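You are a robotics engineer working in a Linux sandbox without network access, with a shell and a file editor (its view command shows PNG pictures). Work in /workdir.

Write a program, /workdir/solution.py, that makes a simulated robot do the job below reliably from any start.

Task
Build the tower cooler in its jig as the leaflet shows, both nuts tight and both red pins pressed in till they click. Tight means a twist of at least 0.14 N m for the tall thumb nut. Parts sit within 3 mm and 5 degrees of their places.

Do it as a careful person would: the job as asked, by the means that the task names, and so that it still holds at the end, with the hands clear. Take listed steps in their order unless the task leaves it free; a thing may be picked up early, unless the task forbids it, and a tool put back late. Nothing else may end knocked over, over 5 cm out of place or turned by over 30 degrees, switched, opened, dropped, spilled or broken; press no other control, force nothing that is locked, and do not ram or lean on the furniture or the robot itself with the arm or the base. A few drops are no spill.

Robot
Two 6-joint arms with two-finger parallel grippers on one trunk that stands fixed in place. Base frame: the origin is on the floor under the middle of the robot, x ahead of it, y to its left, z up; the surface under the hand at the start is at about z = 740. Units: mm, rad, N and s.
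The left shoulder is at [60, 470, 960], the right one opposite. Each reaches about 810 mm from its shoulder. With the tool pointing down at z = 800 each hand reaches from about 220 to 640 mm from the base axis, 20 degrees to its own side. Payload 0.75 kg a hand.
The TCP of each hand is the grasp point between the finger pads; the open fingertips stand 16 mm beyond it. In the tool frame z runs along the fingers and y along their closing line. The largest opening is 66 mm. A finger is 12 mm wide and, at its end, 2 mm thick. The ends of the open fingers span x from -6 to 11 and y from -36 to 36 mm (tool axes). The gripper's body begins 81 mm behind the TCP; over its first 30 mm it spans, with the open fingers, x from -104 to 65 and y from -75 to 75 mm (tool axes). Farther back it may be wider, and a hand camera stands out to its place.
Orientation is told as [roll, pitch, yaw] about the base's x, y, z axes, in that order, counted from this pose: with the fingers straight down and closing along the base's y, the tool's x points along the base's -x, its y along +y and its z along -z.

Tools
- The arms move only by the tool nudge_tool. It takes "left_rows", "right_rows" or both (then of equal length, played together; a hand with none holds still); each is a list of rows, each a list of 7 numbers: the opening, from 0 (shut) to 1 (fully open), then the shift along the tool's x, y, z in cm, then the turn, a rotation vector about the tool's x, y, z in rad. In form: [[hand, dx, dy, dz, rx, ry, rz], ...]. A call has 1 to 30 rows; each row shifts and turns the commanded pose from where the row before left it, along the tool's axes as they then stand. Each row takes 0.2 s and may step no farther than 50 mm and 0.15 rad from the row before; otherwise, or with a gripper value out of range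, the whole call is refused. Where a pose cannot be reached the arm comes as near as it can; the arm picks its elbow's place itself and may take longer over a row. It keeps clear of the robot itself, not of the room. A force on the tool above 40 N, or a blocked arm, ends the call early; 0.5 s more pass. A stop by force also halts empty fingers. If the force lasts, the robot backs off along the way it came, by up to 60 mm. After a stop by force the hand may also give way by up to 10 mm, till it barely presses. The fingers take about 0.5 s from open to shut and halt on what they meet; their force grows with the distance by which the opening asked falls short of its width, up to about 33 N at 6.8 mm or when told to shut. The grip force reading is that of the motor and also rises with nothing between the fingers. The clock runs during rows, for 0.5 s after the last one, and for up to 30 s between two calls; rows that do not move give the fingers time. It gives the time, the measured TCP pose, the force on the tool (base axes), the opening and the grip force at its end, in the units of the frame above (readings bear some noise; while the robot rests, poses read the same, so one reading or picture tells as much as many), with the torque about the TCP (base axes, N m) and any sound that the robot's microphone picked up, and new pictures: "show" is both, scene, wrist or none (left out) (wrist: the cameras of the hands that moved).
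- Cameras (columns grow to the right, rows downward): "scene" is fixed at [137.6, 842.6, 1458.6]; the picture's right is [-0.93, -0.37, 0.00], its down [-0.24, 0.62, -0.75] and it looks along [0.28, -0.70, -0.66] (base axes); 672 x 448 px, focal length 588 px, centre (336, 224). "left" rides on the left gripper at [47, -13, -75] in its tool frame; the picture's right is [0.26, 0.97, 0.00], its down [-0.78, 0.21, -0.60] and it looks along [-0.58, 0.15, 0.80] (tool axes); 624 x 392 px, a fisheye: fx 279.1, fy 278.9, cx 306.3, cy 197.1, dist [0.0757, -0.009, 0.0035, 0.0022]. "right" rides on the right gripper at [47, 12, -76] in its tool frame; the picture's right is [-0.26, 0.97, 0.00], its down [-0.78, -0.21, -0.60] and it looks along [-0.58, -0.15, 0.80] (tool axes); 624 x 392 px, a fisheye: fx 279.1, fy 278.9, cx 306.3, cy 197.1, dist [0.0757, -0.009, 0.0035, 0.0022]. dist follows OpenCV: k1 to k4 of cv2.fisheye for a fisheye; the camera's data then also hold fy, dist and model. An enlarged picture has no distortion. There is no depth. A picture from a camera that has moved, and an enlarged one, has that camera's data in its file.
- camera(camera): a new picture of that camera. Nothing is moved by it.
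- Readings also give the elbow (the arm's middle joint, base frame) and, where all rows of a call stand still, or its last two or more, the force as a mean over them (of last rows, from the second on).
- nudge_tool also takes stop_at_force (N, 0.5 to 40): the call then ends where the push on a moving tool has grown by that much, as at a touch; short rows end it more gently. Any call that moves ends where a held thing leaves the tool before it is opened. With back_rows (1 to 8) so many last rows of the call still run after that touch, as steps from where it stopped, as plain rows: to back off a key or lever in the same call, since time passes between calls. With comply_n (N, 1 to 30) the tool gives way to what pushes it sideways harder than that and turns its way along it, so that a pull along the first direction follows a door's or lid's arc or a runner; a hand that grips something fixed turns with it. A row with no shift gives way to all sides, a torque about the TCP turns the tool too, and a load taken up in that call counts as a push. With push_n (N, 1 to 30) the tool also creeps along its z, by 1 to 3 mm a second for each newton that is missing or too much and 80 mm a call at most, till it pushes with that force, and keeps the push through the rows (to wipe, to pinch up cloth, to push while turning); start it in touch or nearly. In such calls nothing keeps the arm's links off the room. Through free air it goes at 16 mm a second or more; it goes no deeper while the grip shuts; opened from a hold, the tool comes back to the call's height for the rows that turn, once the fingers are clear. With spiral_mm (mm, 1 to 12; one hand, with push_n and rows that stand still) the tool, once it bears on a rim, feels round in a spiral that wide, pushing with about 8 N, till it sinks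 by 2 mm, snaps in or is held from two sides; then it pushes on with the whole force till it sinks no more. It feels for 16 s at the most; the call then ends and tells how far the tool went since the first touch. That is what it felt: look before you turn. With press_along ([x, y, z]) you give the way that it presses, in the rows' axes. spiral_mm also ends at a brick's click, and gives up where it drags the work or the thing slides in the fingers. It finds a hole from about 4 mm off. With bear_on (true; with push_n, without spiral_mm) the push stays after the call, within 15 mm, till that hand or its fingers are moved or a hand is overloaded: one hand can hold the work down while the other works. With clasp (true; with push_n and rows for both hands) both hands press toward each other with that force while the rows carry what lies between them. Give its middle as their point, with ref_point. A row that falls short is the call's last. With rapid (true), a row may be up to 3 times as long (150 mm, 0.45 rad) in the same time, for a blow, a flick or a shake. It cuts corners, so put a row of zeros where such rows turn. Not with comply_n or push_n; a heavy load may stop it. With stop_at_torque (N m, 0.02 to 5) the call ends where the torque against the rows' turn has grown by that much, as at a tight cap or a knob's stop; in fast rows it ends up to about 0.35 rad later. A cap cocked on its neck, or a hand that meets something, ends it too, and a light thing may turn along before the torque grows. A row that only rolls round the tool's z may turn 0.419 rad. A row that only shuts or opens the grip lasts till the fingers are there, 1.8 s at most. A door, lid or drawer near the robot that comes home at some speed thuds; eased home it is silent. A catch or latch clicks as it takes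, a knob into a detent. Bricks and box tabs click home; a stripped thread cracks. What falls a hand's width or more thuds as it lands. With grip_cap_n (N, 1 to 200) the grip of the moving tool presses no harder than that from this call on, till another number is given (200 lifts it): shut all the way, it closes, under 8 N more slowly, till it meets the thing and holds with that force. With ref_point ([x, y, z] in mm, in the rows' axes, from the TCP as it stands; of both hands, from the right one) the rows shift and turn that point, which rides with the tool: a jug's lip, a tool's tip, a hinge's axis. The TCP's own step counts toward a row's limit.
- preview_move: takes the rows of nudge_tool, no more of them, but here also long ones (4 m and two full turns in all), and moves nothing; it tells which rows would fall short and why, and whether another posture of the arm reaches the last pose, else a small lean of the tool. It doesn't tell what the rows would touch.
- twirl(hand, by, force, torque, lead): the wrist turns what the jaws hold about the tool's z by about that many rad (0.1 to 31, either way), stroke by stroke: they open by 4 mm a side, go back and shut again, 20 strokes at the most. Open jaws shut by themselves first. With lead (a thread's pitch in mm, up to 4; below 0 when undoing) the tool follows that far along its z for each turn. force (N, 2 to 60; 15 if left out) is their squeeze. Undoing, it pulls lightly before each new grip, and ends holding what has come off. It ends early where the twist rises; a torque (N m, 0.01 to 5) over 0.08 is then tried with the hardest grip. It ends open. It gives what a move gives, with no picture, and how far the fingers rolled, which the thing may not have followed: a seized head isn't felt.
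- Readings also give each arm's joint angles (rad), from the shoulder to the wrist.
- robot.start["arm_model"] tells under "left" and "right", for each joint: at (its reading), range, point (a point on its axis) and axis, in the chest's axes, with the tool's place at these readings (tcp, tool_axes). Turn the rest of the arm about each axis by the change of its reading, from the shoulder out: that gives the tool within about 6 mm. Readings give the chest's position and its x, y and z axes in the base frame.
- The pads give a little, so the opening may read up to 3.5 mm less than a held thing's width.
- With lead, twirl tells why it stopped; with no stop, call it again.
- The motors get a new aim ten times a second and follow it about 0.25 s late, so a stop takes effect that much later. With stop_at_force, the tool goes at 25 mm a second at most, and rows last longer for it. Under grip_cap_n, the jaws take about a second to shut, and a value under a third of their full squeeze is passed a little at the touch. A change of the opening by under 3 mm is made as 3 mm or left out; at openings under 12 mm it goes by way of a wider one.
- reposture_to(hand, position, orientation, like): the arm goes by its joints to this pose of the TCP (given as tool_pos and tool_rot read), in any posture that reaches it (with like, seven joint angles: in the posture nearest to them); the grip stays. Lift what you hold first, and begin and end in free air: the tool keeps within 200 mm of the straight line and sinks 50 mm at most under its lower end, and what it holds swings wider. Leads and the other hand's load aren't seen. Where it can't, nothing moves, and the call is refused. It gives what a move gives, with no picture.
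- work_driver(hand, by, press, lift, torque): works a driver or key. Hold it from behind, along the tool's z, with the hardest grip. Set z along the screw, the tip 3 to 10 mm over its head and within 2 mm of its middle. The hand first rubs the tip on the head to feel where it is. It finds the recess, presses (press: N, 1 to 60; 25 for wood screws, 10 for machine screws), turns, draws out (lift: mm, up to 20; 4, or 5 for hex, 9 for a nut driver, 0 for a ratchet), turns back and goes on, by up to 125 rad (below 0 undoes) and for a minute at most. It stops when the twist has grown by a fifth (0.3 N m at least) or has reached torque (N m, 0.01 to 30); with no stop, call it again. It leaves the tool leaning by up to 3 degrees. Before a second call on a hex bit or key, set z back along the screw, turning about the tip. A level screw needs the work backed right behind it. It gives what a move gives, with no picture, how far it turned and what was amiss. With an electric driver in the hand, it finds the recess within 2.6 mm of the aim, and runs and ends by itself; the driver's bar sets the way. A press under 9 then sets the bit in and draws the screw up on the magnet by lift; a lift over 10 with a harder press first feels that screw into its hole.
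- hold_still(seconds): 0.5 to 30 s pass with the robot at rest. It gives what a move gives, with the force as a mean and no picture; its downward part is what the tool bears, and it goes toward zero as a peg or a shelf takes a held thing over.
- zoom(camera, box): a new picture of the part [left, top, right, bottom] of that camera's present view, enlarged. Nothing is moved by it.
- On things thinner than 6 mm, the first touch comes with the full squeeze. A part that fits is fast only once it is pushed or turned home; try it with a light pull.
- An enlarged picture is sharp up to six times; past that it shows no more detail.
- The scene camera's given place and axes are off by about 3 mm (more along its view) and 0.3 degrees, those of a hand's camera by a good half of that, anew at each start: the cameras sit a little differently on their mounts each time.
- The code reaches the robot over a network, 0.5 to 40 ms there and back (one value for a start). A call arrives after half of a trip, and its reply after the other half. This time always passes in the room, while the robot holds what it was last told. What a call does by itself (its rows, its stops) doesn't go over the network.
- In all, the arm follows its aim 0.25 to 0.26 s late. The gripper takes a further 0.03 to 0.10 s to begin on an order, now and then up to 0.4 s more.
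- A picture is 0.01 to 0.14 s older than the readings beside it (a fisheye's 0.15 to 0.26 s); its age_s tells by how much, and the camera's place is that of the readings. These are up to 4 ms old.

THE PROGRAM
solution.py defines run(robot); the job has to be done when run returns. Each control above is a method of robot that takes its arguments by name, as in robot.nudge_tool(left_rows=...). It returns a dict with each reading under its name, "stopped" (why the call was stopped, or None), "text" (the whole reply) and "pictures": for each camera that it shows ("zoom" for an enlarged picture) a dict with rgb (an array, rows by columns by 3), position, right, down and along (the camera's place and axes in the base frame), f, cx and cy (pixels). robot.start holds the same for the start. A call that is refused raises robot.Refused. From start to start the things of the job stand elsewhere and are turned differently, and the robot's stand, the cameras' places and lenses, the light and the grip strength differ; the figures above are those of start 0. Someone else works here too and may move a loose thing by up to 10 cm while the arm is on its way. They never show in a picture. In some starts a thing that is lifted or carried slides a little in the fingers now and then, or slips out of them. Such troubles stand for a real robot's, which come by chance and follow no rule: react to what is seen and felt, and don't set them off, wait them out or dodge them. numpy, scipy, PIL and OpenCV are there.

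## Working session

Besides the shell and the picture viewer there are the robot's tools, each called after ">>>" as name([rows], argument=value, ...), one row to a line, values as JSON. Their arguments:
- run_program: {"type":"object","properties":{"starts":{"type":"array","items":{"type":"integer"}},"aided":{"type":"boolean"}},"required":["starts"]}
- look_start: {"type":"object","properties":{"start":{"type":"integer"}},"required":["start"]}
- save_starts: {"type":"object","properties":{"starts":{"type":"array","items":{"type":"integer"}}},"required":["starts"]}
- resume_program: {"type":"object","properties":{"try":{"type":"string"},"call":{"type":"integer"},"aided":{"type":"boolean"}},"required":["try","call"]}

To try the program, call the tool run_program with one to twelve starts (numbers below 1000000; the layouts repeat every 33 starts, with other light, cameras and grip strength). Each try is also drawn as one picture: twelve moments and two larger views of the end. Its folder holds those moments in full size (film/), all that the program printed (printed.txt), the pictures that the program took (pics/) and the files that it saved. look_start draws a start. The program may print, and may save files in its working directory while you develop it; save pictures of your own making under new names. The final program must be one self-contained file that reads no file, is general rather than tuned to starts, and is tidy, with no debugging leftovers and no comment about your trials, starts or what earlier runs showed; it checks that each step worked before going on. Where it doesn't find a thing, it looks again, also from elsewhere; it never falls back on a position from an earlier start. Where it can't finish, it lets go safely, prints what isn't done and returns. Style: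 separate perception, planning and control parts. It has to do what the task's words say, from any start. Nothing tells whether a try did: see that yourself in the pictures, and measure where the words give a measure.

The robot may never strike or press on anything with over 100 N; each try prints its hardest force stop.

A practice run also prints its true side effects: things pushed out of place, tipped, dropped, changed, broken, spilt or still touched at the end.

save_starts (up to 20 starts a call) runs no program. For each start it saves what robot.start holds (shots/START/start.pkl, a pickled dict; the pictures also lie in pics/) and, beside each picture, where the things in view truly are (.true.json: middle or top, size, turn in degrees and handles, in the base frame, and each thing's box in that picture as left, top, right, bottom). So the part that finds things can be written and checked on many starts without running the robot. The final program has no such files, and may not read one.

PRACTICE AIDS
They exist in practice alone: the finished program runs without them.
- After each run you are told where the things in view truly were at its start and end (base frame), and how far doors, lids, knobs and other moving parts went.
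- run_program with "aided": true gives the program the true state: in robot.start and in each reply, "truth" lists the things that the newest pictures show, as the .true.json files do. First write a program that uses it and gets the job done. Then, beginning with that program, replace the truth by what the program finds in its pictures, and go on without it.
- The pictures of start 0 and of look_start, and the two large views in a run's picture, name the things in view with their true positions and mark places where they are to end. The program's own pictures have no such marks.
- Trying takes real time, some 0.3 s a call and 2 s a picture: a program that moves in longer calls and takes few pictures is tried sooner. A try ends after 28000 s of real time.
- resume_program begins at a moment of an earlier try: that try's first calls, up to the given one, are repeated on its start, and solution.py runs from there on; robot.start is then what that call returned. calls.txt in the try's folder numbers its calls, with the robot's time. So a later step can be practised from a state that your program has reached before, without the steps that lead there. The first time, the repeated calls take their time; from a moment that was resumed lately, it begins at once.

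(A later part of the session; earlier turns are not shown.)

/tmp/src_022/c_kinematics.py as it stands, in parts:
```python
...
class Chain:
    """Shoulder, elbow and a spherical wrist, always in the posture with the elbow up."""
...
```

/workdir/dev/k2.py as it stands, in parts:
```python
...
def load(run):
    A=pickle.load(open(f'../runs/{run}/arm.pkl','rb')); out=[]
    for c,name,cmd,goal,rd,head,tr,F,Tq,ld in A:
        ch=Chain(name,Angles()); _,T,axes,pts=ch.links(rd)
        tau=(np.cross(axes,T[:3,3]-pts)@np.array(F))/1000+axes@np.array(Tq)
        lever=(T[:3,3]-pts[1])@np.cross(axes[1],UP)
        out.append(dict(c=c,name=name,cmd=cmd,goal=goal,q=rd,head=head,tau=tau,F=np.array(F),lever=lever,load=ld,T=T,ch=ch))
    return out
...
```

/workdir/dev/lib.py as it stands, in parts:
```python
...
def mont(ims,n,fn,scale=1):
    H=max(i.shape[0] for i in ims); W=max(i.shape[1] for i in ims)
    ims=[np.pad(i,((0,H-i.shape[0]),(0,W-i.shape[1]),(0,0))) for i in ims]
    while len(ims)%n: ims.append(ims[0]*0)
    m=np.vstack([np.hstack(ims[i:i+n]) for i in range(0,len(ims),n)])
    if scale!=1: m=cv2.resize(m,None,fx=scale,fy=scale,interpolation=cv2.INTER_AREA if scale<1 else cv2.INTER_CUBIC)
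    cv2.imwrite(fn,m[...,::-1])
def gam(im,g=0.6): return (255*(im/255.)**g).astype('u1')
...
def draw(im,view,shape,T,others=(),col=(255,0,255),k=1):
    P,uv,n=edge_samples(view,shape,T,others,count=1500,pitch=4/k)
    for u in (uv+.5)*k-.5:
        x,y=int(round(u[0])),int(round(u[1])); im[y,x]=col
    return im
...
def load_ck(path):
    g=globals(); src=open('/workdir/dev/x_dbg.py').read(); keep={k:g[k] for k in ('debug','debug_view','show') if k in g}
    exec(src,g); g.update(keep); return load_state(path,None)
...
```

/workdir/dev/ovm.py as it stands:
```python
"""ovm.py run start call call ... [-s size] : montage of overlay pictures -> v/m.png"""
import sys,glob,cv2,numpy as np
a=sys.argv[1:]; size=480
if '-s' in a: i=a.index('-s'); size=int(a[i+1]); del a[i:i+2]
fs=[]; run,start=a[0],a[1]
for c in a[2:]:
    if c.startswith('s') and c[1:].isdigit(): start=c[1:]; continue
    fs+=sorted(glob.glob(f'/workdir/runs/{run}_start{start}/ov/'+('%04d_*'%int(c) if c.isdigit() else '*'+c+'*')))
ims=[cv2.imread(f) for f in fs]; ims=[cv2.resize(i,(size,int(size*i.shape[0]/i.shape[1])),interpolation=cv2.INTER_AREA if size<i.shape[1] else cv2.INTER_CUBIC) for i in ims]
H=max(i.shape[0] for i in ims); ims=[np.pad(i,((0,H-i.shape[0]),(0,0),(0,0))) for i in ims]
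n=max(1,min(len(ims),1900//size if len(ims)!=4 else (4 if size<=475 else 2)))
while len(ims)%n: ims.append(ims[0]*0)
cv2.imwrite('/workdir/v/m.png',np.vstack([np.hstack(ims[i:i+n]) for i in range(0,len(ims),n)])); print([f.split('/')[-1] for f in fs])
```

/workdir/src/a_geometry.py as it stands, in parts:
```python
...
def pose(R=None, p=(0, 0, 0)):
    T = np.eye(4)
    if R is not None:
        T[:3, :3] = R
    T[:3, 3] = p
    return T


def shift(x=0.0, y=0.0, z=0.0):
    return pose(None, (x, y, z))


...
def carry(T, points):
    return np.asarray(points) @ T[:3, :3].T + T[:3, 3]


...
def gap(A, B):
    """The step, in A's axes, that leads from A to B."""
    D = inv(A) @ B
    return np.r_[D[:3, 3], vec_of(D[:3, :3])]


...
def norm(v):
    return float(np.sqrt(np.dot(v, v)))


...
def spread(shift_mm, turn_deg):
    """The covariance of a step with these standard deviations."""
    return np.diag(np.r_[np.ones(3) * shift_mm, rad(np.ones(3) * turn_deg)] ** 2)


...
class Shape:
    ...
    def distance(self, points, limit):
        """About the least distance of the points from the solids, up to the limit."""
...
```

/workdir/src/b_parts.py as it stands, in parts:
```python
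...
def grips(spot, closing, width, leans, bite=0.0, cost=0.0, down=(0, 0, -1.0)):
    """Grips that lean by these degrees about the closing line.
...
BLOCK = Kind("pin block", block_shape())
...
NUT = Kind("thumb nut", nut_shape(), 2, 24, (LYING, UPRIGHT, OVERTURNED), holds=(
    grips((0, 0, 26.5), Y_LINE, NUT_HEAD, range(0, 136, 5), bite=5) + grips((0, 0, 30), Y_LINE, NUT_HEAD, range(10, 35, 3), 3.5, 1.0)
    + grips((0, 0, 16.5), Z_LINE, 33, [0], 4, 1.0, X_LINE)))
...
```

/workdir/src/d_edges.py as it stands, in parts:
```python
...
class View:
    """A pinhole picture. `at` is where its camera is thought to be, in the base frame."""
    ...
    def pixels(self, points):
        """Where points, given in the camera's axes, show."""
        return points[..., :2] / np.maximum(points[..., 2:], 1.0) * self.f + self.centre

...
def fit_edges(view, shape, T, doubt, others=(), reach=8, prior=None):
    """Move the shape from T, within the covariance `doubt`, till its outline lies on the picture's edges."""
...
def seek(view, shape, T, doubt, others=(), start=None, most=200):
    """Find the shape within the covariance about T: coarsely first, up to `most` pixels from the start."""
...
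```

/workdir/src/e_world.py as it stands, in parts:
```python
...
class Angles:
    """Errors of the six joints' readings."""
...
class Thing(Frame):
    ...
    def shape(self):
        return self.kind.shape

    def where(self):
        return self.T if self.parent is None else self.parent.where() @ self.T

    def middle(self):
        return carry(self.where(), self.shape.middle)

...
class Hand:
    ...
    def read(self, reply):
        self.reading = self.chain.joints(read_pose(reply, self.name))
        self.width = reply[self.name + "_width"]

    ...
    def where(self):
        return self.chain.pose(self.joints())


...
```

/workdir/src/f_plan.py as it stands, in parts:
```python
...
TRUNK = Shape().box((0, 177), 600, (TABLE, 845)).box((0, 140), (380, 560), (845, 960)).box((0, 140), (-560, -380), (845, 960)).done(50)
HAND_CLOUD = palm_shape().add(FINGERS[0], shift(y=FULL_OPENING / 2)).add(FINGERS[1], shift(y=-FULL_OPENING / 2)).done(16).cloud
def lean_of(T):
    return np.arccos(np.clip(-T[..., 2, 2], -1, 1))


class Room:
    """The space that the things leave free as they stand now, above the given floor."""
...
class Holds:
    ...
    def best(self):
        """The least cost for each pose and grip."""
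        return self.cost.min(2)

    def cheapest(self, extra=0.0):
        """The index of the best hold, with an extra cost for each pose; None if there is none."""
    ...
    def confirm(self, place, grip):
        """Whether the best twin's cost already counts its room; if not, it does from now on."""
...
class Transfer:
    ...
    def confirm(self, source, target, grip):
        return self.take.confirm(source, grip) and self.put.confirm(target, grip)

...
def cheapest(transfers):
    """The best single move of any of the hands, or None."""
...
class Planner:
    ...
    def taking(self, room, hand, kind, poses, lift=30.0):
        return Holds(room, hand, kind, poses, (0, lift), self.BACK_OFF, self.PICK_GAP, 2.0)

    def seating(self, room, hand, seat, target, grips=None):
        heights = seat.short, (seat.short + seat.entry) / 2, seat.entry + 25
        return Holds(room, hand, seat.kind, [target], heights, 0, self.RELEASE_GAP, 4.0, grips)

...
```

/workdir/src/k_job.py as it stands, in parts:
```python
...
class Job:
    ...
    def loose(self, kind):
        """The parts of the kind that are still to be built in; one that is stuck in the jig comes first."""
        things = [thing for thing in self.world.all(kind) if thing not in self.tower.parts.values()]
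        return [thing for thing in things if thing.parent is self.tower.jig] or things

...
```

View /workdir/v/m.png

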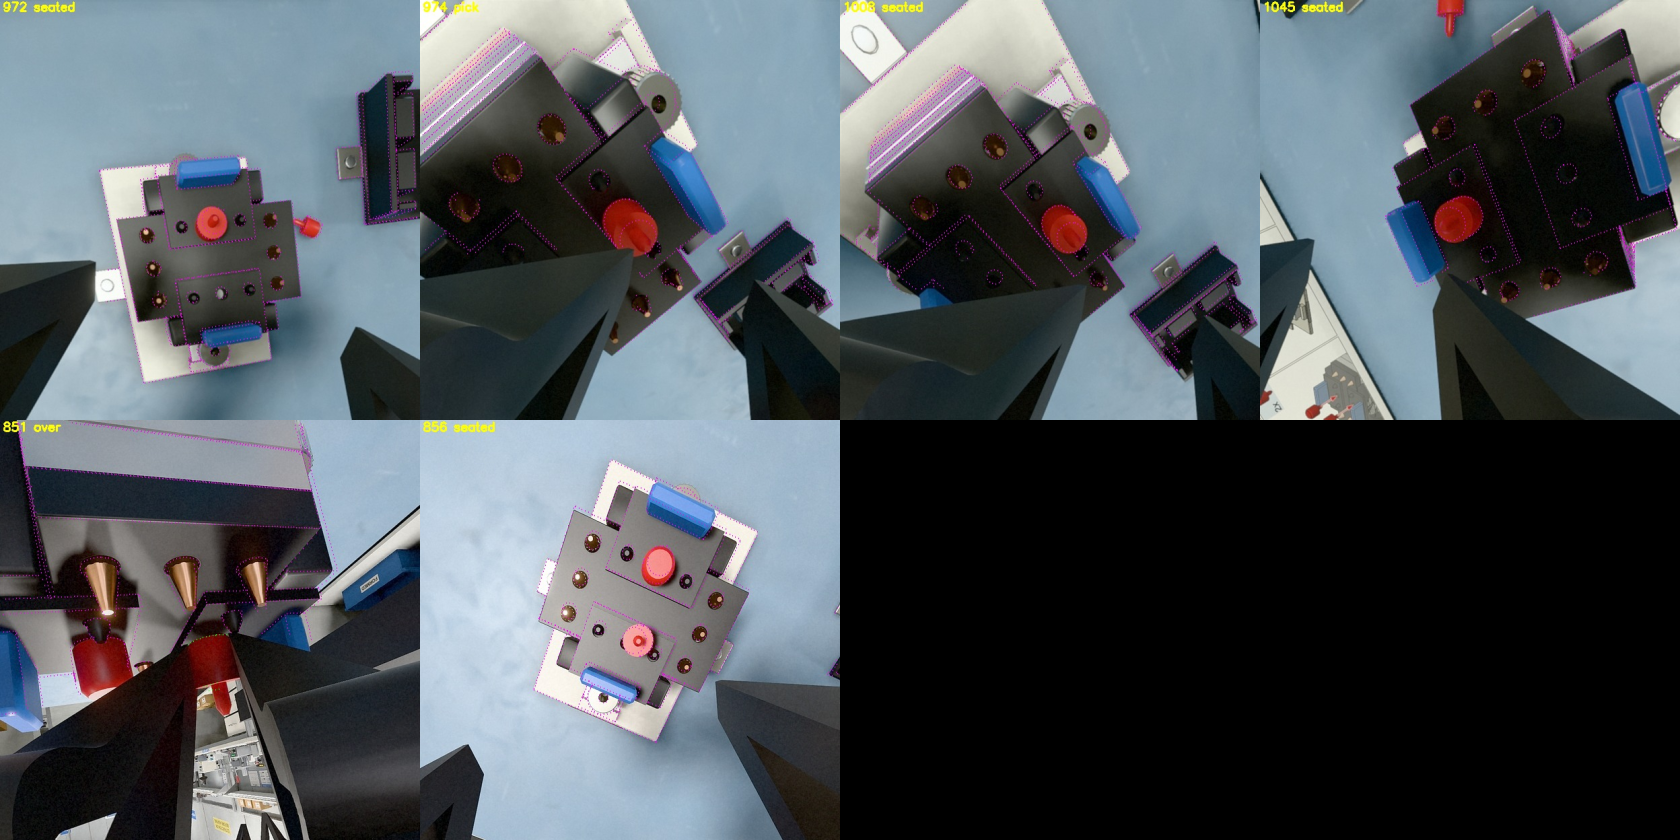

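```bash
cd /workdir; dev/lg 024 5 | sed -n '/CHECKPOINT 6/,/^\[350/p' | grep "DRAG\|MOVE\|pick fit\|gripped" | cut -c1-120;  dev/lg 024 0 | sed -n '/CHECKPOINT 14/,/CHECKPOINT 15/p' | grep -v "jig fit\|guide\|eased\|  at\| at \[" | cut -c1-120; ls runs/024_start5/ov | sed -n '/^029/,/^034/p' | tr '\n' ' '; ls runs/024_start16/ov | sed -n '/^036/,/^038/p' | tr '\n' ' '; ls runs/024_start0/ov | sed -n '/^073/,/^079/p' | tr '\n' ' '
```

```text
[297 392] DRAG thumb nut [ 516.43 -343.63 750.99] right [-15.21 25.86 0. ] 0.0
[299 398] pick fit thumb nut 0.72 313 [ 0. 2.6 1.1 0.9 0.1 -0. ]
[312 413] DRAG thumb nut [ 519.49 -339.51 751. ] right [-28.86 -8.2 0. ] 0.0
[314 419] pick fit thumb nut 0.6 363 [ 4.7 2. 0.9 3.5 -8.5 -1. ]
[326 433] DRAG thumb nut [ 517.55 -340.84 751. ] right [-28.87 -8.15 0. ] 0.0
[328 440] pick fit thumb nut 0.62 398 [ 4.9 -0.5 -0.2 1.9 -10.8 6.6]
[341 455] MOVE thumb nut [ 508.1 -343.31 751. ] right relay 7.5 lean 18.0 100.0
[343 475] pick fit thumb nut 0.61 400 [ 4.5 0. -0.4 -0.1 -8.2 1.5]
[349 480] gripped 20.8 33.1 [-0.9 -1.4 0.4 0.2 -0.1 0.3]
[358 490] MOVE thumb nut [309.99 -39.12 751. ] right direct 6.8 lean 40.0 50.0
[360 496] pick fit thumb nut 0.63 389 [-0.2 0.8 2. 0.2 0.1 -0. ]
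[366 501] gripped 20.5 33.3 [ 0.8 1.8 -0.2 -0.3 -0.2 -0. ]
[387 532] pick fit thumb nut 0.41 232 [-0.7 -0.1 0.4 -0.1 -0.4 -0.5]
[453 600] MOVE copper pack [480.46 227.56 744.19] left direct 1.1 lean 21.0 21.0
[457 615] pick fit copper pack 0.87 500 [ 0.4 -1. -0. 0. -0. -0.2]
[466 623] gripped 49.1 33.3 [-0.4 -0. 2. -0.1 0. -0.2]
[494 652] MOVE copper pack [598.51 186.16 744.16] left direct 1.4 lean 21.0 21.0
[497 663] pick fit copper pack 0.86 500 [-0.6 0.4 -0. -0. -0. -0.2]
[503 668] gripped 49.1 33.3 [-0.2 1. 1.6 0. -0.1 0. ]
[530 695] MOVE aluminium pack [319.26 58.94 744.28] right direct 1.0 lean 21.0 21.0
[533 704] pick fit aluminium pack 0.94 500 [-1.8 0.4 0. 0. 0. -0. ]
[539 710] gripped 48.9 32.8 [ 1.1 0.8 0.4 -0.3 0.2 0.2]
[564 728] MOVE aluminium pack [335.51 430.01 744.22] left direct 1.1 lean 21.0 21.0
[567 738] pick fit aluminium pack 0.94 500 [-0. 1. -0.1 0. 0. -0.5]
[573 743] gripped 48.9 33.4 [ 0.2 -0.1 0. 0.2 -0.1 0.1]
[598 765] MOVE aluminium pack [484.62 365.38 744.17] left direct 1.1 lean 21.0 21.0
[600 772] pick fit aluminium pack 0.93 500 [-1.2 2.2 -0.1 0. -0. -0.4]
[606 777] gripped 48.9 33.1 [ 0.3 0.1 1.5 -0. 0.2 -0.1]
[628 797] MOVE aluminium pack [669.84 341.13 744.2 ] left direct 1.9 lean 21.0 21.0
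[630 802] pick fit aluminium pack 0.92 500 [-0.5 -3.8 -0.1 0. -0. 0. ]
[636 808] gripped 48.9 32.5 [ 1.6 -1.2 0.5 0.3 0.3 -0.1]
[659 826] DRAG aluminium pack [610.52 -25.19 744.22] left [-3.7 69.9 0. ] 44.0
[661 833] pick fit aluminium pack 0.89 500 [-1.7 1.1 -0. -0.1 0.1 0. ]
[673 850] DRAG aluminium pack [607.99 12.87 744.21] left [ 5.12 29.56 0. ] 36.0
[676 859] pick fit aluminium pack 0.86 500 [-2.5 0.2 -0. 0. 0. -0.1]
[689 872] MOVE aluminium pack [614.74 29.83 744.2 ] left direct 5.1 lean 35.0 35.0
[691 878] pick fit aluminium pack 0.89 500 [-1.8 -0.6 -0. -0.1 0. -0.7]
[697 883] gripped 48.9 32.4 [-1.9 -1.3 -1.1 0.1 0. 0.3]
[718 901] MOVE cover [422.56 130.11 748.05] left direct 2.8 lean 21.0 21.0
[720 907] pick fit cover 0.86 500 [-1.4 -0.6 -0.1 -0.1 0.1 -0.6]
[726 912] gripped 49.4 32.7 [-2. -1.9 -1. 0.3 -0.2 -0.1]
[747 929] MOVE fan [ 606.36 -388.32 780.57] right direct 3.2 lean 28.0 28.0
[750 939] pick fit fan 0.72 500 [ 3.4 0.2 -0.2 0. -0.2 -0. ]
[756 944] gripped 27.0 32.7 [-1.9 -1.6 -0.6 0.2 -0.4 0.1]
[773 959] MOVE fan [ 486.04 -117.76 780.71] right direct 0.5 lean 14.0 14.0
[775 963] pick fit fan 0.76 500 [ 0.4 -1.7 -0.1 0. -0. -0.3]
[781 968] gripped 5.9 32.9 [-2.2 0. 0.1 0. -0.4 -0.3]
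[799 982] MOVE red pin [ 470.53 -306.95 747.05] right direct 6.0 lean 45.0 45.0
[801 989] pick fit red pin 0.81 226 [ 0. -2.6 1.5 0.3 0. -0. ]
[807 994] gripped 11.9 32.7 [ 0.2 -0.5 -0.1 -0.1 -0.1 -0. ]
[827 1021] pick fit red pin 0.82 108 [-0.7 -0. 0.4 0.1 0.1 -0.5]
[842 1032] MOVE red pin [ 447.55 -463.41 747.04] right direct 6.0 lean 45.0 45.0
[845 1042] pick fit red pin 0.8 230 [ 0. -1.8 2.6 0.9 0. 0. ]
[851 1047] gripped 11.9 32.8 [-0.1 0.9 0.7 -0.2 -0.3 -0.1]
[870 1071] pick fit red pin 0.85 116 [-0.2 0.2 -0.1 0.1 0.2 -0.2]
[889 1088] pick fit red pin 0.79 116 [ 0.3 0.2 -0.5 -0.4 0. 0.6]
[732 963] CHECKPOINT 14 call 732 cpu 65 wall 1253
[732 963] MOVE cover [555.77 371.75 747.99] left direct 2.2 lean 14.0 14.0
[735 971] pick fit cover 0.86 500 [ 0.7 -1. 0. 0. -0. 0.2]
[741 977] gripped 49.1 33.1 [ 0.9 -1. 1.6 0.2 0.1 0.2]
[743 980] EXTRA nudge_tool {'stopped in row 5 (left hand)': 'the held thing left the tool; the commanded pose is now the
[743 980] STOPPED nudge_tool stopped in row 5 (left hand): the held thing left the tool; the commanded pose is now the m
[744 980] TROUBLE Mishap('the cover slipped out of the left hand')
[748 986] plate [558. 374.] aluminium pack -> cover [[-0.800000011920929, 0.10000000149011612]]
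[751 994] seated fit 0.68 500 [ 0.7 -0.1 0.9 -0.4 -0.2 -0.2]
[751 994] MOVE cover [557.82 373.81 748.03] left direct 2.2 lean 14.0 14.0
[753 999] pick fit cover 0.86 500 [ 0.6 -0.4 0. 0. -0. 0.1]
[759 1004] gripped 49.3 32.7 [ 1.2 -0.1 0.3 -0.1 0.2 0.2]
[761 1010] EXTRA nudge_tool {'stopped in row 18 (left hand)': 'the held thing left the tool; the commanded pose is now t
[761 1010] STOPPED nudge_tool stopped in row 18 (left hand): the held thing left the tool; the commanded pose is now the
[762 1011] TROUBLE Mishap('the cover slipped out of the left hand')
[766 1016] plate [527. 226.] aluminium pack -> cover [[-1.2999999523162842, 0.20000000298023224]]
[768 1020] seated fit 0.82 500 [ 0.8 0.2 0.5 -0. 0.2 -0.1]
[768 1020] MOVE cover [527.28 225.73 748.02] left direct 2.2 lean 14.0 14.0
[771 1029] pick fit cover 0.84 500 [-0.8 0.2 -0. -0. -0. 0.1]
[777 1034] gripped 49.1 33.1 [ 2.1 -0.6 0.3 -0.3 0.1 -0. ]
[779 1037] EXTRA nudge_tool {'stopped in row 5 (left hand)': 'the held thing left the tool; the commanded pose is now th
[779 1037] STOPPED nudge_tool stopped in row 5 (left hand): the held thing left the tool; the commanded pose is now the 
[780 1038] TROUBLE Mishap('the cover slipped out of the left hand')
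[784 1044] plate [529. 237.] aluminium pack -> cover [[-0.6000000238418579, 0.0]]
[785 1044] seated fit 0.0 0 [0. 0. 0. 0. 0. 0.]
[787 1048] seated fit 0.79 465 [ 1.1 0.1 0. -0.3 0.1 -0.1]
[787 1048] MOVE cover [528.53 238.07 748.02] left direct 2.2 lean 14.0 14.0
[789 1051] pick fit cover 0.84 500 [ 0.5 0. -0. -0. -0. -0.1]
[795 1057] gripped 49.3 32.4 [ 0.8 0.1 0.1 -0. 0.3 -0.1]
[799 1067] load fit 0.86 500 [ 0.9 -0.2 0.3 0.2 -0.2 0.1]
[803 1070] load fit 0.83 500 [ 0. 0. -0. 0.1 0. 0.1]
[814 1080] seated fit 0.83 500 [ 1.3 0.1 -0.8 0. 0.2 -0. ]
[815 1080] CHECKPOINT 15 call 815 cpu 72 wall 1410
0296_seated7.jpg 0297_peek.jpg 0299_pick8.jpg 0312_scan9.jpg 0314_pick0.jpg 0326_scan1.jpg 0328_pick2.jpg 0341_scan3.jpg 0363_seated1.jpg 0364_peek.jpg 0367_pick2.jpg 0380_scan3.jpg 0731_seated7.jpg 0732_peek.jpg 0735_pick8.jpg 0748_scan9.jpg 0751_seated0.jpg 0753_pick1.jpg 0766_scan2.jpg 0768_seated3.jpg 0771_pick4.jpg 0784_scan5.jpg 0785_seated6.jpg 0787_seated7.jpg 0789_pick8.jpg 0799_over9.jpg 
```

```bash
cd /workdir; grep -h "slipped out" runs/0[12]*/log.txt | grep TROUBLE | sed 's/.*Mishap//' | sort | uniq -c; grep -l "TROUBLE.*slipped" runs/0[12]*/log.txt | tr '\n' ' '; dev/lg 024 16 | grep -B7 "TROUBLE.*slipped" | grep -v eased | cut -c1-110; python3 dev/ovm.py 024 5 299 312 328 341 s16 367 380 -s 420
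```

```text
      1 ('the aluminium pack slipped out of the left hand')
      1 ('the copper pack slipped out of the left hand')
      4 ('the cover slipped out of the left hand')
runs/022_start0/log.txt runs/024_start0/log.txt runs/024_start16/log.txt [772 1294] at [ 0.36 0.46 36.89] [-0.09 -0.18 0.19] [ 2. -1.4 2.2] 48.7
[773 1295] at [ 0.11 -0.5 29.92] [-0.21 -0.04 0.06] [ 0.8 -0.7 2.3] 48.7
[774 1296] at [ 0.13 -0.97 23.45] [-0.34 -0.04 0.03] [-0.2 0.4 4.3] 48.7
[775 1299] EXTRA nudge_tool {'stopped in row 11 (left hand)': 'the held thing left the tool; the commanded pos
[775 1299] STOPPED nudge_tool stopped in row 11 (left hand): the held thing left the tool; the commanded pose 
[776 1299] TROUBLE Mishap('the aluminium pack slipped out of the left hand')
--
[852 1378] gripped 49.3 31.4 [ 0.3 0.3 0.1 -0. -0.1 -0.1]
[854 1381] EXTRA nudge_tool {'stopped in row 5 (left hand)': 'the held thing left the tool; the commanded pose
[854 1381] STOPPED nudge_tool stopped in row 5 (left hand): the held thing left the tool; the commanded pose i
[855 1382] TROUBLE Mishap('the cover slipped out of the left hand')
['0299_pick8.jpg', '0312_scan9.jpg', '0328_pick2.jpg', '0341_scan3.jpg', '0367_pick2.jpg', '0380_scan3.jpg']
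```

View /workdir/v/m.png

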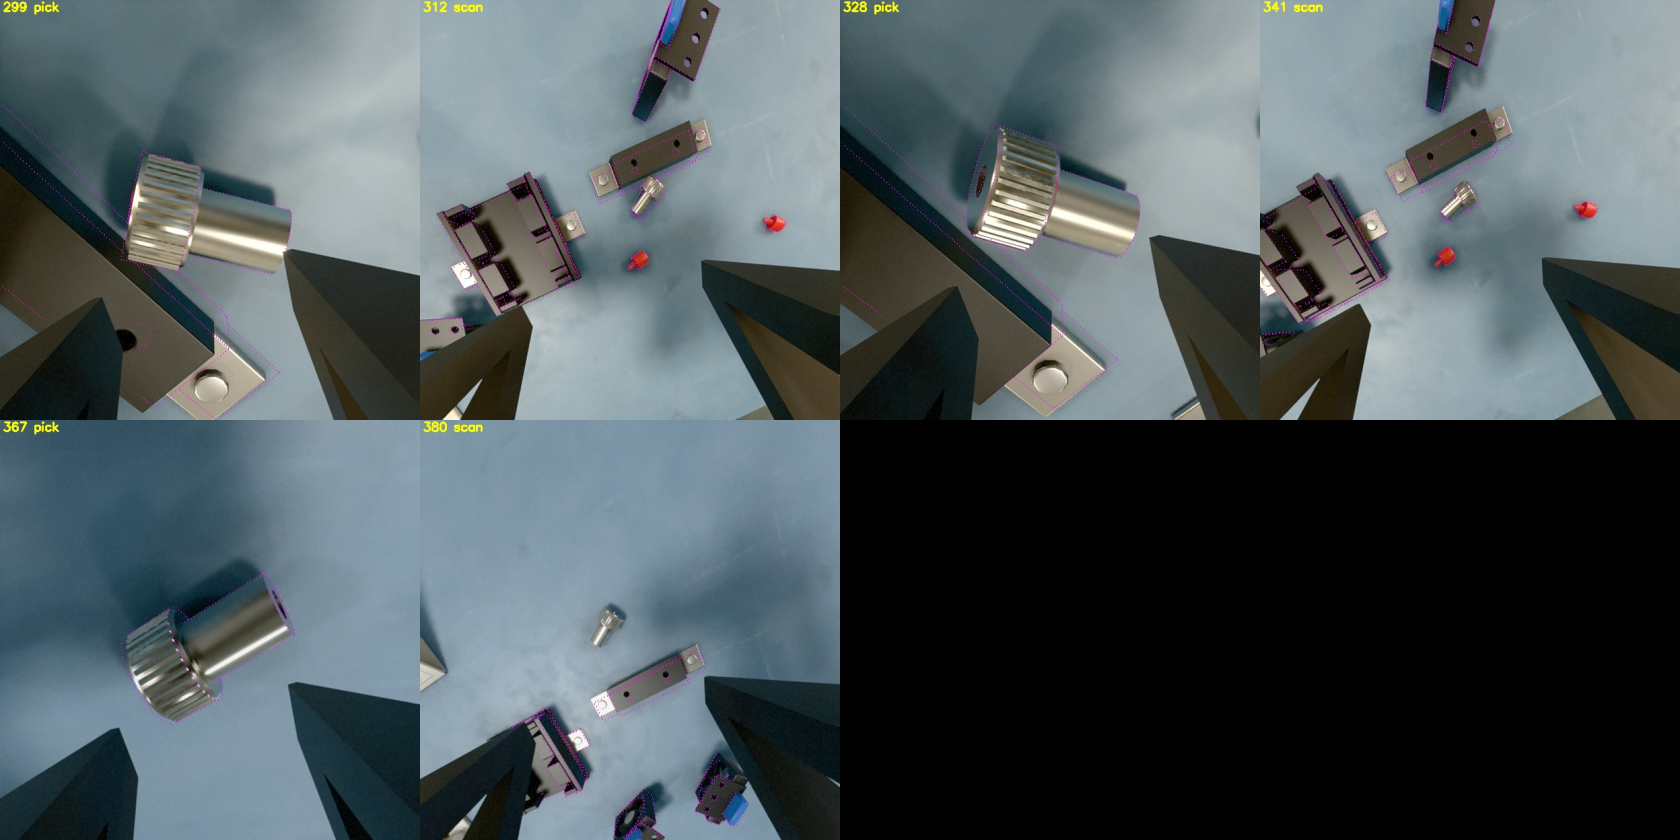

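```bash
cd /workdir; cat > /tmp/r.py <<'E'
exec(open('/workdir/dev/lib.py').read())
for s in (16,5):
    job=load_ck(f'/workdir/runs/024_start{s}/ck_06.pkl'); w=job.world; pl=job.planner
    nut=job.loose(NUT)[0]; seat=job.to_do[0]
    print(s,nut.middle(),nut.where()[:3,2],[(t.kind.name,t.middle().round()) for t in w.things if norm(t.middle()-nut.middle())<140])
    room=Room(w,[nut])
    for h in w.hands:
        for nm,H in (('take',pl.taking(room,h,NUT,[nut.where()])),('free',pl.taking(Room(w,w.things),h,NUT,[nut.where()])),('seat',pl.seating(room,h,seat,job.tower.jig.T@seat.T))):
            n0=np.isfinite(H.cost).sum(); i=H.cheapest()
            ok=[g for g in range(len(H.grips)) if any(H.confirm(0,g) for _ in range(30)) and np.isfinite(H.best()[0,g])]
            print(' ',h.name,nm,n0,i,[(int(np.degrees(lean_of(H.grips[g].T)).round()),H.grips[g].width,round(H.best()[0,g],1)) for g in ok][::2][:14])
E
python3 /tmp/r.py | sed 's/np.float64//g'
```

```text
16 [ 672.86 -337.28  751.01] [ 0.54 -0.84  0.  ] [('pin block', array([ 604., -352.,  748.])), ('thumb nut', array([ 673., -337.,  751.]))]
  left take 0 None []
  left free 0 None []
  left seat 133 (np.int64(0), np.int64(70), 10) [(28, 22.0, (5.7))]
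  right take 121 (np.int64(0), np.int64(74), 2) [(85, 22.0, (3.0)), (90, 22.0, (1.2)), (95, 22.0, (0.8)), (100, 22.0, (0.8)), (105, 22.0, (1.0)), (110, 22.0, (1.2)), (115, 22.0, (1.6)), (120, 22.0, (2.0)), (125, 22.0, (2.4)), (135, 22.0, (3.9)), (90, 33, (0.6))]
  right free 121 (np.int64(0), np.int64(74), 2) [(85, 22.0, (3.0)), (90, 22.0, (1.2)), (95, 22.0, (0.8)), (100, 22.0, (0.8)), (105, 22.0, (1.0)), (110, 22.0, (1.2)), (115, 22.0, (1.6)), (120, 22.0, (2.0)), (125, 22.0, (2.4)), (130, 22.0, (2.9)), (135, 22.0, (3.5)), (90, 33, (0.6))]
  right seat 116 (np.int64(0), np.int64(70), 14) [(31, 22.0, (6.0))]Traceback (most recent call last):
  File "/tmp/r.py", line 3, in <module>
    job=load_ck(f'/workdir/runs/024_start{s}/ck_06.pkl'); w=job.world; pl=job.planner
  File "<string>", line 40, in load_ck
  File "<string>", line 52, in load_state
TypeError: object.__new__(Mishap) is not safe, use Mishap.__new__()
```

```bash
cd /workdir; sed -n 58,80p dev/lib.py; cat > /tmp/r.py <<'E'
exec(open('/workdir/dev/lib.py').read())
ims=[]
for f in ('024_start5/raw/0312_scan9','024_start16/raw/0380_scan3','024_start0/raw/0309_scan7','024_start5/raw/0328_pick2'):
    d=pickle.load(open(f'/workdir/runs/{f}.pkl','rb'))
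    rgb=cv2.imdecode(d['jpg'],1)[...,::-1].copy(); v=View(dict(rgb=rgb,f=d['f'],cx=d['centre'][0]+.5,cy=d['centre'][1]+.5),d['at'])
    T=[T for n,T,_ in d['things'] if n=='pin block'][0]; W=v.at@T
    best=max((seek(v,BLOCK.shape,T@shift(x,y),spread((2,2,.5),(.5,.5,2))) for x in range(-8,9,4) for y in (-4,0,4)),key=lambda f:f.score)
    print(fit_edges(v,BLOCK.shape,T,spread(.3,.3),reach=2).score,best.score,gap(T,best.T))
    k=4 if 'scan' in f else 1
    im=cv2.resize(gam(rgb,.6),None,fx=k,fy=k,interpolation=cv2.INTER_CUBIC); draw(im,v,BLOCK.shape,best.T,k=k)
    c=(v.pixels(carry(T,BLOCK.shape.middle))*k).astype(int); c=np.clip(c,310,len(im)-310)
    ims.append(im[c[1]-310:c[1]+310,c[0]-310:c[0]+310])
mont(ims,4,'/workdir/v/m.png',.7)
E
python3 /tmp/r.py
```

```text
    mont(ims,n,fn)
KINDS={k.name:k for k in FIXTURES+PARTS}
def load_raw(path):
    d=pickle.load(open(path,'rb')); c=d['centre']+.5
    v=View(dict(rgb=cv2.imdecode(d['jpg'],1)[...,::-1].copy(),f=d['f'],cx=c[0],cy=c[1]),d['at'])
    v.screens=[(s,T,2.0) for s,T in zip(FINGERS,d['screens'])]; v.things=[(KINDS[n],T,p) for n,T,p in d['things']]; v.mount=d['mount']
    return v
0.2355162025642367 0.7115774856563591 [ 5.82 -1.7   1.34 -0.02  0.01 -0.  ]
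0.13265935504638862 0.6946149836449063 [ 4.66  1.12  0.77 -0.    0.02 -0.01]
0.14045150873612414 0.7806863050721029 [ 5.81  1.29  1.13  0.01 -0.   -0.  ]
0.17928203687508576 0.7067976226771363 [ 3.23 -0.44  1.17  0.01  0.01  0.01]
```

View /workdir/v/m.png

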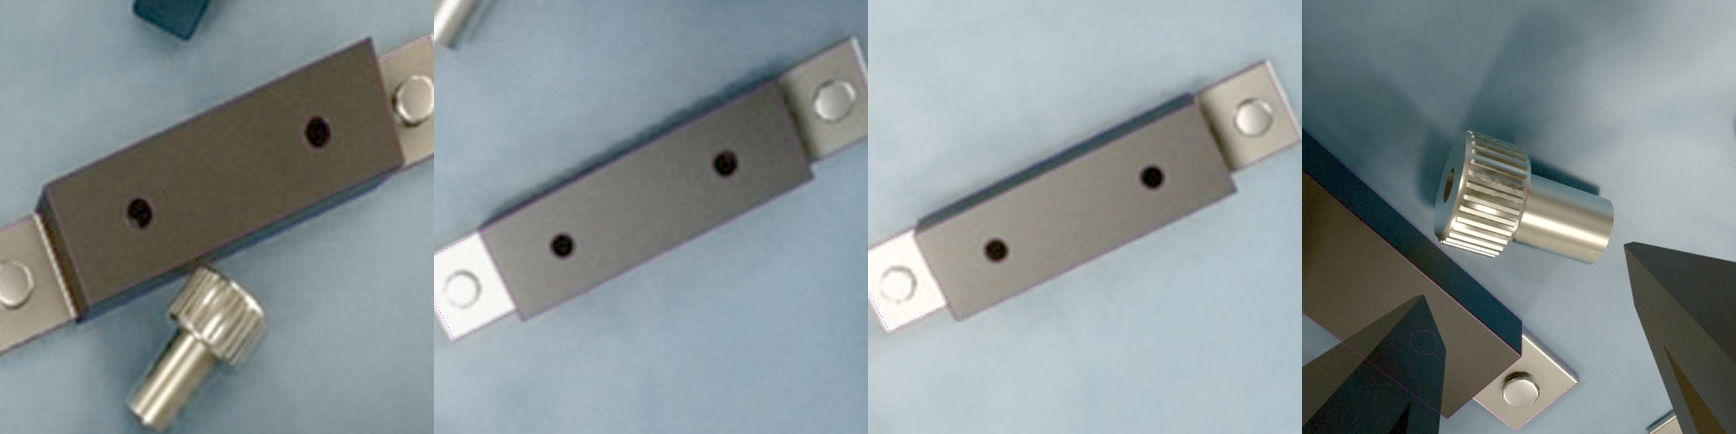

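```bash
cd /workdir; f() { dev/lg 024 $1 | awk -F'[][ ]' -v a=$2 -v b=$3 '$2>=a && $2<=b' | grep -v "jig fit\|guide\|centre" | cut -c1-${4:-130}; }; echo 2; f 2 203 222 220| grep -v eased; echo 4; f 4 262 276; echo 5;  f 5 258 268; echo 16; f 16 33 50 | grep -v eased; echo 1; f 1 780 831 | grep -v eased
```

```text
2
[205 259] seated fit 0.58 500 [ 0.6 0.4 1.3 -0.8 -0.9 0.1]
[205 259] MOVE thumb nut [ 320.84 -429.25 751. ] right direct 7.2 lean 29.0 65.0
[207 264] pick fit thumb nut 0.43 380 [ 0. 0.4 -0.6 -0.6 -0.1 -0. ]
[210 266] EXTRA nudge_tool {'right hand out of reach, approached as far as the arm can': "row 1 (row 1: the arm would meet the robot's body; short by 9.0 mm and 0.0 rad)"}
[211 267] TROUBLE Mishap('the right arm was stopped: out of reach')
[215 274] seated fit 0.69 500 [ 0.3 1.3 -0.2 1.1 -0.5 0.2]
[215 274] MOVE thumb nut [ 321.14 -430.01 751.03] right direct 7.6 lean 29.0 65.0
[217 281] widely 0.43 0.5
[217 281] pick fit thumb nut 0.5 372 [ 1.4 -0.1 0. -0.7 0.6 1.9]
[219 282] EXTRA nudge_tool {'right hand out of reach, approached as far as the arm can': "row 1 (row 1: the arm would meet the robot's body; short by 5.0 mm and 0.0 rad)"}
[220 283] TROUBLE Mishap('the right arm was stopped: out of reach')
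4
[262 350] wrung 4.33 60 0.021 20.5 23.9 [ 2.5 -0.2 -0.1] False
[264 355] wrung 4.67 60 0.021 20.7 24.1 [3.7 3.6 0. ] False
[266 360] wrung 5.0 60 0.02 20.5 23.8 [1.8 1. 1.5] False
[268 366] wrung 5.33 60 0.062 20.5 24.0 [ 3.7 3.4 -0.2] False
[270 371] wrung 5.67 60 0.071 20.5 23.7 [-0.8 -0.6 1. ] False
[272 377] EXTRA nudge_tool {'stopped in row 12 (right hand)': 'the held thing left the tool; the commanded pose is now the measure
[272 377] STOPPED nudge_tool stopped in row 12 (right hand): the held thing left the tool; the commanded pose is now the measured 
[273 377] wrung 6.0 60 0.028 0.0 18.7 [ 4.1 4.5 -0.4] True
[274 379] TROUBLE Mishap('the fingers have missed the nut')
5
[259 341] wrung 5.0 60 0.011 20.5 33.0 [-3.3 -5.2 -0.8] False
[261 346] wrung 5.33 60 -0.007 20.5 33.3 [-0.1 1.5 3. ] False
[263 353] wrung 5.67 60 0.05 20.2 33.1 [-4.2 -5.8 0.6] False
[265 359] EXTRA nudge_tool {'stopped in row 12 (right hand)': 'the held thing left the tool; the commanded pose is now the measure
[265 359] STOPPED nudge_tool stopped in row 12 (right hand): the held thing left the tool; the commanded pose is now the measured 
[266 360] wrung 6.0 60 -0.004 0.0 23.4 [ 2.2 0.9 -2.3] True
[267 362] TROUBLE Mishap('the fingers have missed the nut')
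16
[37 58] leaflet 0.9671485
[37 58] plate [405. 363.] aluminium pack -> cover [[-0.699999988079071, -0.10000000149011612], [-0.699999988079071, -0.0]]
[37 58] plate [595. 318.] aluminium pack -> copper pack [[0.4000000059604645, 0.5], [0.4000000059604645, 0.4000000059604645], [-0.
[37 58] plate [340. 206.] aluminium pack -> copper pack [[0.4000000059604645, 0.10000000149011612], [-0.6000000238418579, 1.100000
[37 58] left [ 0.31 0.29 0.11 -1.62 0.59 -0.2 ] [ 3.2 0.1 3. -0. 0.1 0. ]
[37 58] right [ 0.98 0.63 -0.57 -1.38 -0.87 1.65] [-1.9 0.5 -0.4 -0. 0.1 0.1]
[37 58] CHECKPOINT 0 call 37 cpu 15 wall 99
[37 58] MOVE base [ 378.77 -146.18 754.99] right direct 9.4 lean 28.0 28.0
[39 75] pick fit base 0.71 500 [ 0.5 -0.2 -0. 0. 0. -0. ]
[45 80] gripped 51.8 31.4 [ 0.2 -0.1 0.4 0.1 -0. 0.2]
[46 81] TROUBLE Mishap('the base cannot be seated as it is held')
[49 83] load fit 0.7 500 [0.3 0.2 0.6 0.3 0.3 0.2]
1
[780 980] at [ 0.85 1.12 -1.56] [ 0.11 -0.17 -0.23] [0.3 0.1 4.7] 6.0
[780 980] at [ 0.85 1.12 -1.56] [ 0.11 -0.17 -0.23] [0.3 0.1 4.7] 6.0
[783 982] seated fit 0.6 480 [-0.7 0.1 -1.2 -0.1 0.3 -0.2]
[784 982] CHECKPOINT 16 call 784 cpu 61 wall 1419
[784 982] MOVE fan [ 697.42 -501.02 780.73] right direct 1.7 lean 21.0 21.0
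[786 987] pick fit fan 0.66 500 [-0.6 0.9 -0.1 0. 0.1 -0.1]
[792 992] gripped 43.0 24.9 [-2. -0.6 1.9 0.2 -0.4 -0.4]
[794 994] TROUBLE Misplaced('the fan is not where it was')
[800 1004] seated fit 0.76 389 [ 1.2 -0.2 -1.7 0.2 -1.2 0.4]
[800 1004] MOVE fan [ 696.49 -501.33 780.74] right direct 1.7 lean 14.0 14.0
[802 1008] pick fit fan 0.68 500 [-1.8 0.8 -0. -0. 0.1 0.1]
[808 1013] gripped 26.9 25.3 [-0.3 -0.4 0.6 -0. -0. -0.2]
[811 1019] load fit 0.63 500 [-0.9 0.4 0.3 0.1 -0.1 -0. ]
[815 1022] load fit 0.63 500 [-0.2 0.1 0.3 0.1 0.1 -0. ]
[817 1024] at [ 1.79 -0.01 13.72] [ 0.01 0.07 -0.4 ] [0.1 0.5 1.5] 26.9
[818 1025] at [ 1.51 0.15 12.12] [-0.09 0.14 -0.1 ] [ 0.7 -0.1 0.9] 26.9
[819 1026] at [ 0.75 -0.7 10.8 ] [ 0.02 0.04 -0.03] [1.5 0.8 1.3] 26.9
[820 1026] at [ 0.66 -0.5 10.3 ] [ 0.03 0.04 -0.03] [ 1.1 -0.1 1.6] 26.9
[821 1027] at [ 0.2 -0.46 6.79] [-0.08 0.04 0.08] [0.7 0.4 0.8] 26.9
[822 1028] at [0.31 0.21 3.77] [-0.07 0.1 0.06] [ 0.3 -0.2 7.6] 26.9
[823 1031] rubbed 2
[823 1031] at [0.31 0.25 3.76] [0.04 0.1 0.15] [ 0.4 -0.5 6.5] 26.9
[824 1032] at [4.62 1.11 2.93] [-0.37 0.96 0.2 ] [ 1.7 -0.9 15.6] 27.1
[825 1035] rubbed 3
[825 1035] at [ 2.02 -0.01 2.9 ] [-0.19 0.44 -0.11] [ 0.9 -1.1 8.7] 26.9
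[825 1035] at [ 2.02 -0.01 2.9 ] [-0.19 0.44 -0.11] [ 0.9 -1.1 8.7] 26.9
[828 1037] seated fit 0.64 500 [ 4.8 0.3 4.2 0.5 -4.4 0.2]
[830 1041] seated fit 0.8 444 [ 5.3 0. 3.5 0.2 -4.5 0.3]
[830 1041] TROUBLE Mishap('the fan does not sit in its place')
```

```bash
cd /workdir; f() { dev/lg 024 $1 | awk -F'[][ ]' -v a=$2 -v b=$3 '$2>=a && $2<=b' | grep -v "jig fit\|guide\|centre" | cut -c1-${4:-130}; }; f 2 1256 1290 | grep -v " at "; f 2 340 386 | grep -v eased | head -40; cat > /tmp/r.py <<'E'
exec(open('/workdir/dev/lib.py').read())
A=pickle.load(open('/workdir/runs/024_start2/arm.pkl','rb'))
ch=Chain('right',Angles())
for a in A:
    if a[0] in (208,209,210,218,219) or 226<a[0]<232:
        for q in (a[2],a[4]):
            T=ch.pose(q); c=carry(T,HAND_CLOUD); d=[TRUNK.distance(x[None],80) for x in c]; i=np.argmin(d)
            print(a[0],T[:3,3],np.degrees(q).round(),round(d[i],1),c[i],HAND_CLOUD[i])
E
python3 /tmp/r.py
```

```text
[1256 1442] seated fit 0.53 500 [-0.6 0.2 -0.9 -0. 2. -0.8]
[1257 1442] CHECKPOINT 16 call 1257 cpu 75 wall 2226
[1257 1442] DRAG fan [ 755.51 -401.96 780.72] right [-56.17 -21.1 0. ] 36.0
[1259 1447] pick fit fan 0.52 500 [-0.3 -1.5 -0. -0. -0. 0.3]
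[1260 1448] eased [-0.56 0.36 1.25] 0.6
[1261 1449] eased [-0.57 -0.25 2.05] 1.9
[1262 1450] eased [-1.62 -0.57 -0.87] -0.3
[1263 1450] eased [-1.21 -0.56 0.01] 0.7
[1264 1451] eased [-0.1 -0.96 1.82] 1.3
[1265 1452] eased [ 0.4 -0.97 4.82] 2.8
[1266 1453] eased [ 1.29 -0.48 7.72] 4.9
[1268 1457] wiped [-52.15 -21.2 -30.5 ] [-3.3 -0.2 0.3]
[1271 1462] MOVE fan [ 756.19 -388.76 750.1 ] right direct 3.6 lean 45.0 28.0
[1273 1465] pick fit fan 0.7 500 [-0.2 -1. 0.7 0.1 -0.1 0. ]
[1275 1467] eased [-0.52 0.14 -0.33] 2.7
[1276 1467] eased [-0.76 -0.65 -1.57] 0.8
[1277 1468] eased [-1.33 0.69 -1.32] 1.7
[1278 1469] eased [0.05 0.05 0.04] 1.1
[1279 1470] gripped 27.0 28.0 [ 0.5 -0.6 0.7 0.1 0. 0.1]
[1283 1478] load fit 0.5 500 [ 0.4 0.1 1. -0.2 -0.2 -0.1]
[1285 1480] eased [-1.18 -1.34 -1.64] -0.9
[1286 1481] eased [ 1.22 1.06 -0.32] 1.0
[1287 1481] load fit 0.53 500 [ 0.1 0. -0.1 0. 0.1 -0. ]
[1288 1483] eased [-0.01 -0.5 0.63] -0.8
[1289 1483] eased [0.94 1.82 2.06] 1.3
[1290 1484] eased [1.24 1.33 2.57] 0.2
[340 485] load fit 0.7 196 [ 0.2 0.2 -0.7 0.1 -1.4 -0.3]
[344 487] load fit 0.73 200 [ 0.1 0. -0.2 -0.1 0. 0. ]
[346 489] at [-1.91 -0.49 8.37] [ 0.45 -0. -0.03] [-4.8 -3.3 0.7] 20.6
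[347 490] at [-1.62 -0.39 8.17] [ 0.44 -0. 0.02] [-6.2 -3.9 1. ] 20.6
[348 490] at [-1.52 -0.39 7.96] [ 0.44 -0. 0.02] [-6.2 -3.6 1.1] 20.6
[349 491] at [0.69 0.1 7.47] [-0.09 -0.07 0. ] [1.5 0.7 0.8] 20.6
[350 492] at [1.55 0.38 7.36] [-0.54 -0.15 0.06] [-3.8 -2.3 2.5] 20.6
[351 492] at [1.94 1.33 7.09] [-0.71 -0.42 0. ] [-2.6 -3.8 5.9] 20.6
[352 496] rubbed 2
[352 496] at [0.65 0.09 3.63] [-0.42 0.36 0.02] [-5.2 -1.5 6.8] 20.6
[353 496] at [0.81 1.3 3.71] [-0.47 -0.43 0.07] [-11.1 -8.5 9.5] 20.6
[354 500] rubbed 3
[354 500] at [0.8 0.6 3.6] [-0.55 0.15 0.12] [2.8 1.2 9.4] 20.6
[359 503] load fit 0.67 200 [-0. 0. -0.3 -0.4 -0.3 1. ]
[361 505] at [-1.85 -0.85 8.89] [ 0.41 -0.04 0.06] [-7.2 -3.4 1.5] 20.6
[362 506] at [-0.28 -0.12 8.29] [ 0.17 -0.08 -0.13] [-6. -3.6 1.6] 20.6
[363 506] at [ 0.23 -0.35 4.96] [ 0.17 -0.02 -0.02] [-7. -4. 1.1] 20.6
[364 507] at [0.39 0.49 3.66] [ 0.04 -0.06 0.09] [-4.4 -2.7 2. ] 20.6
[365 508] at [0.68 1.15 3.49] [-0.14 -0.32 0.09] [-4.9 -4.2 6.7] 20.6
[366 511] rubbed 2.5
[366 511] at [0.76 1.16 3.49] [-0.37 0.27 0.2 ] [-5.8 -3.9 7.2] 20.6
[367 512] at [1.07 1.99 3.35] [-0.46 -0.35 0.15] [-11. -11.9 10.2] 20.6
[368 515] rubbed 3.5
[368 515] at [0.82 1.04 3.4 ] [-0.47 0.51 0.31] [-10.5 -4.7 5.9] 20.6
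[373 518] load fit 0.7 195 [ 0.1 -0. -0. -0.3 -0.8 0.1]
[375 520] at [-1.06 -1.18 10.38] [-0.02 -0.03 0.07] [-2.2 -0.8 1.2] 20.6
[376 521] at [-0.83 -1.2 9.89] [ 0.13 -0.22 -0.11] [-5.7 -2.8 3. ] 20.6
[377 521] at [ 0.01 -0.9 8.36] [ 0.05 -0.21 -0.08] [-7.2 -2.8 2.2] 20.6
[378 522] at [ 0.58 -0.71 6.49] [-0.08 -0.02 -0.42] [-1.9 0.5 0.1] 20.6
[379 523] at [ 0.69 -0.78 6.08] [-0.08 -0.07 -0.48] [ 0.4 -1.6 2.9] 20.6
[380 524] at [1.04 0.09 5.51] [-0.04 -0.42 -0.57] [-3. -2. 6.9] 20.6
[381 527] rubbed 3
[381 527] at [1.17 0.08 5.24] [-0.16 0.39 0.04] [-4.7 -1.6 6. ] 20.6
[382 528] at [1.46 0.42 5.16] [-0.19 0.11 -0.02] [-8.5 -6.3 9.7] 20.6
[383 531] rubbed 4
[383 531] at [1.01 0.03 5.11] [-0.25 0.29 0.06] [-5.8 0.2 7.1] 20.6
[384 532] TROUBLE Mishap('the thumb nut would not go into its seat')
208 [ 305.63 -410.19  786.97] [ 36.  13. 144. -52.  38. -67.] 3.2 [ 180.22 -342.12  840.17] [-106.     24.   -106.67]
208 [ 306.5 -407.7  790. ] [ 37.  13. 144. -51.  39. -68.] 4.3 [ 181.33 -339.22  843.24] [-106.     24.   -106.67]
209 [ 306.41 -415.02  778.42] [ 35.  15. 145. -55.  37. -65.] 1.9 [ 176.63 -339.79  846.89] [-106.   24. -124.]
209 [ 307.2 -412.6  781.7] [ 36.  15. 144. -54.  37. -66.] 4.9 [ 181.9  -344.37  834.94] [-106.     24.   -106.67]
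210 [ 307.55 -419.06  770.39] [ 34.  17. 145. -58.  35. -63.] 0.9 [ 177.92 -343.85  839.14] [-106.   24. -124.]
210 [ 306.8 -413.1  781.3] [ 36.  15. 144. -54.  37. -66.] 4.6 [ 181.6  -344.68  834.53] [-106.     24.   -106.67]
218 [ 309.01 -407.19  785.88] [ 37.  15. 143. -53.  40. -67.] 5.7 [ 182.75 -339.11  837.  ] [-106.     24.   -106.67]
218 [ 304.7 -406.6  786.3] [ 38.  15. 143. -52.  40. -67.] 2.1 [ 179.1  -337.87  838.16] [-106.     24.   -106.67]
219 [ 308.66 -414.17  777.52] [ 36.  16. 143. -55.  38. -65.] 1.2 [ 178.23 -338.22  843.93] [-106.   24. -124.]
219 [ 305.9 -409.1  782.2] [ 37.  15. 143. -53.  39. -67.] 3.3 [ 179.22 -327.68  847.46] [-106.   18. -124.]
227 [ 310.23 -297.27  788.59] [ 24.  18. 128.  24.  43.  45.] 80 [ 329.68 -378.85 1012.1 ] [   0.  -42. -235.]
227 [ 311.2 -297.2  788. ] [ 24.  18. 128.  24.  43.  46.] 80 [ 330.45 -377.83 1011.87] [   0.  -42. -235.]
228 [ 306.49 -294.62  780.61] [ 25.  19. 128.  25.  41.  45.] 80 [ 327.32 -376.25 1003.97] [   0.  -42. -235.]
228 [ 308.8 -295.3  780.2] [ 25.  19. 128.  25.  41.  45.] 80 [ 329.59 -376.96 1003.56] [   0.  -42. -235.]
229 [ 303.68 -292.97  772.66] [ 25.  20. 129.  26.  40.  44.] 77.9 [ 253.81 -286.    858.08] [ 66. -24. -70.]
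229 [ 305.7 -293.2  772.6] [ 25.  20. 128.  25.  40.  44.] 80.0 [ 255.91 -285.99  858.05] [ 66. -24. -70.]
230 [ 301.83 -291.74  765.73] [ 26.  21. 129.  26.  38.  43.] 75.4 [ 252.09 -284.7   851.22] [ 66. -24. -70.]
230 [ 303.7 -291.2  766.3] [ 26.  21. 128.  26.  39.  44.] 77.2 [ 253.91 -283.99  851.75] [ 66. -24. -70.]
231 [ 300.71 -291.16  760.6 ] [ 26.  22. 129.  27.  38.  43.] 74.1 [ 251.09 -284.06  846.15] [ 66. -24. -70.]
231 [ 301.6 -290.6  761.2] [ 26.  22. 129.  27.  38.  43.] 74.8 [ 251.81 -283.39  846.65] [ 66. -24. -70.]
```

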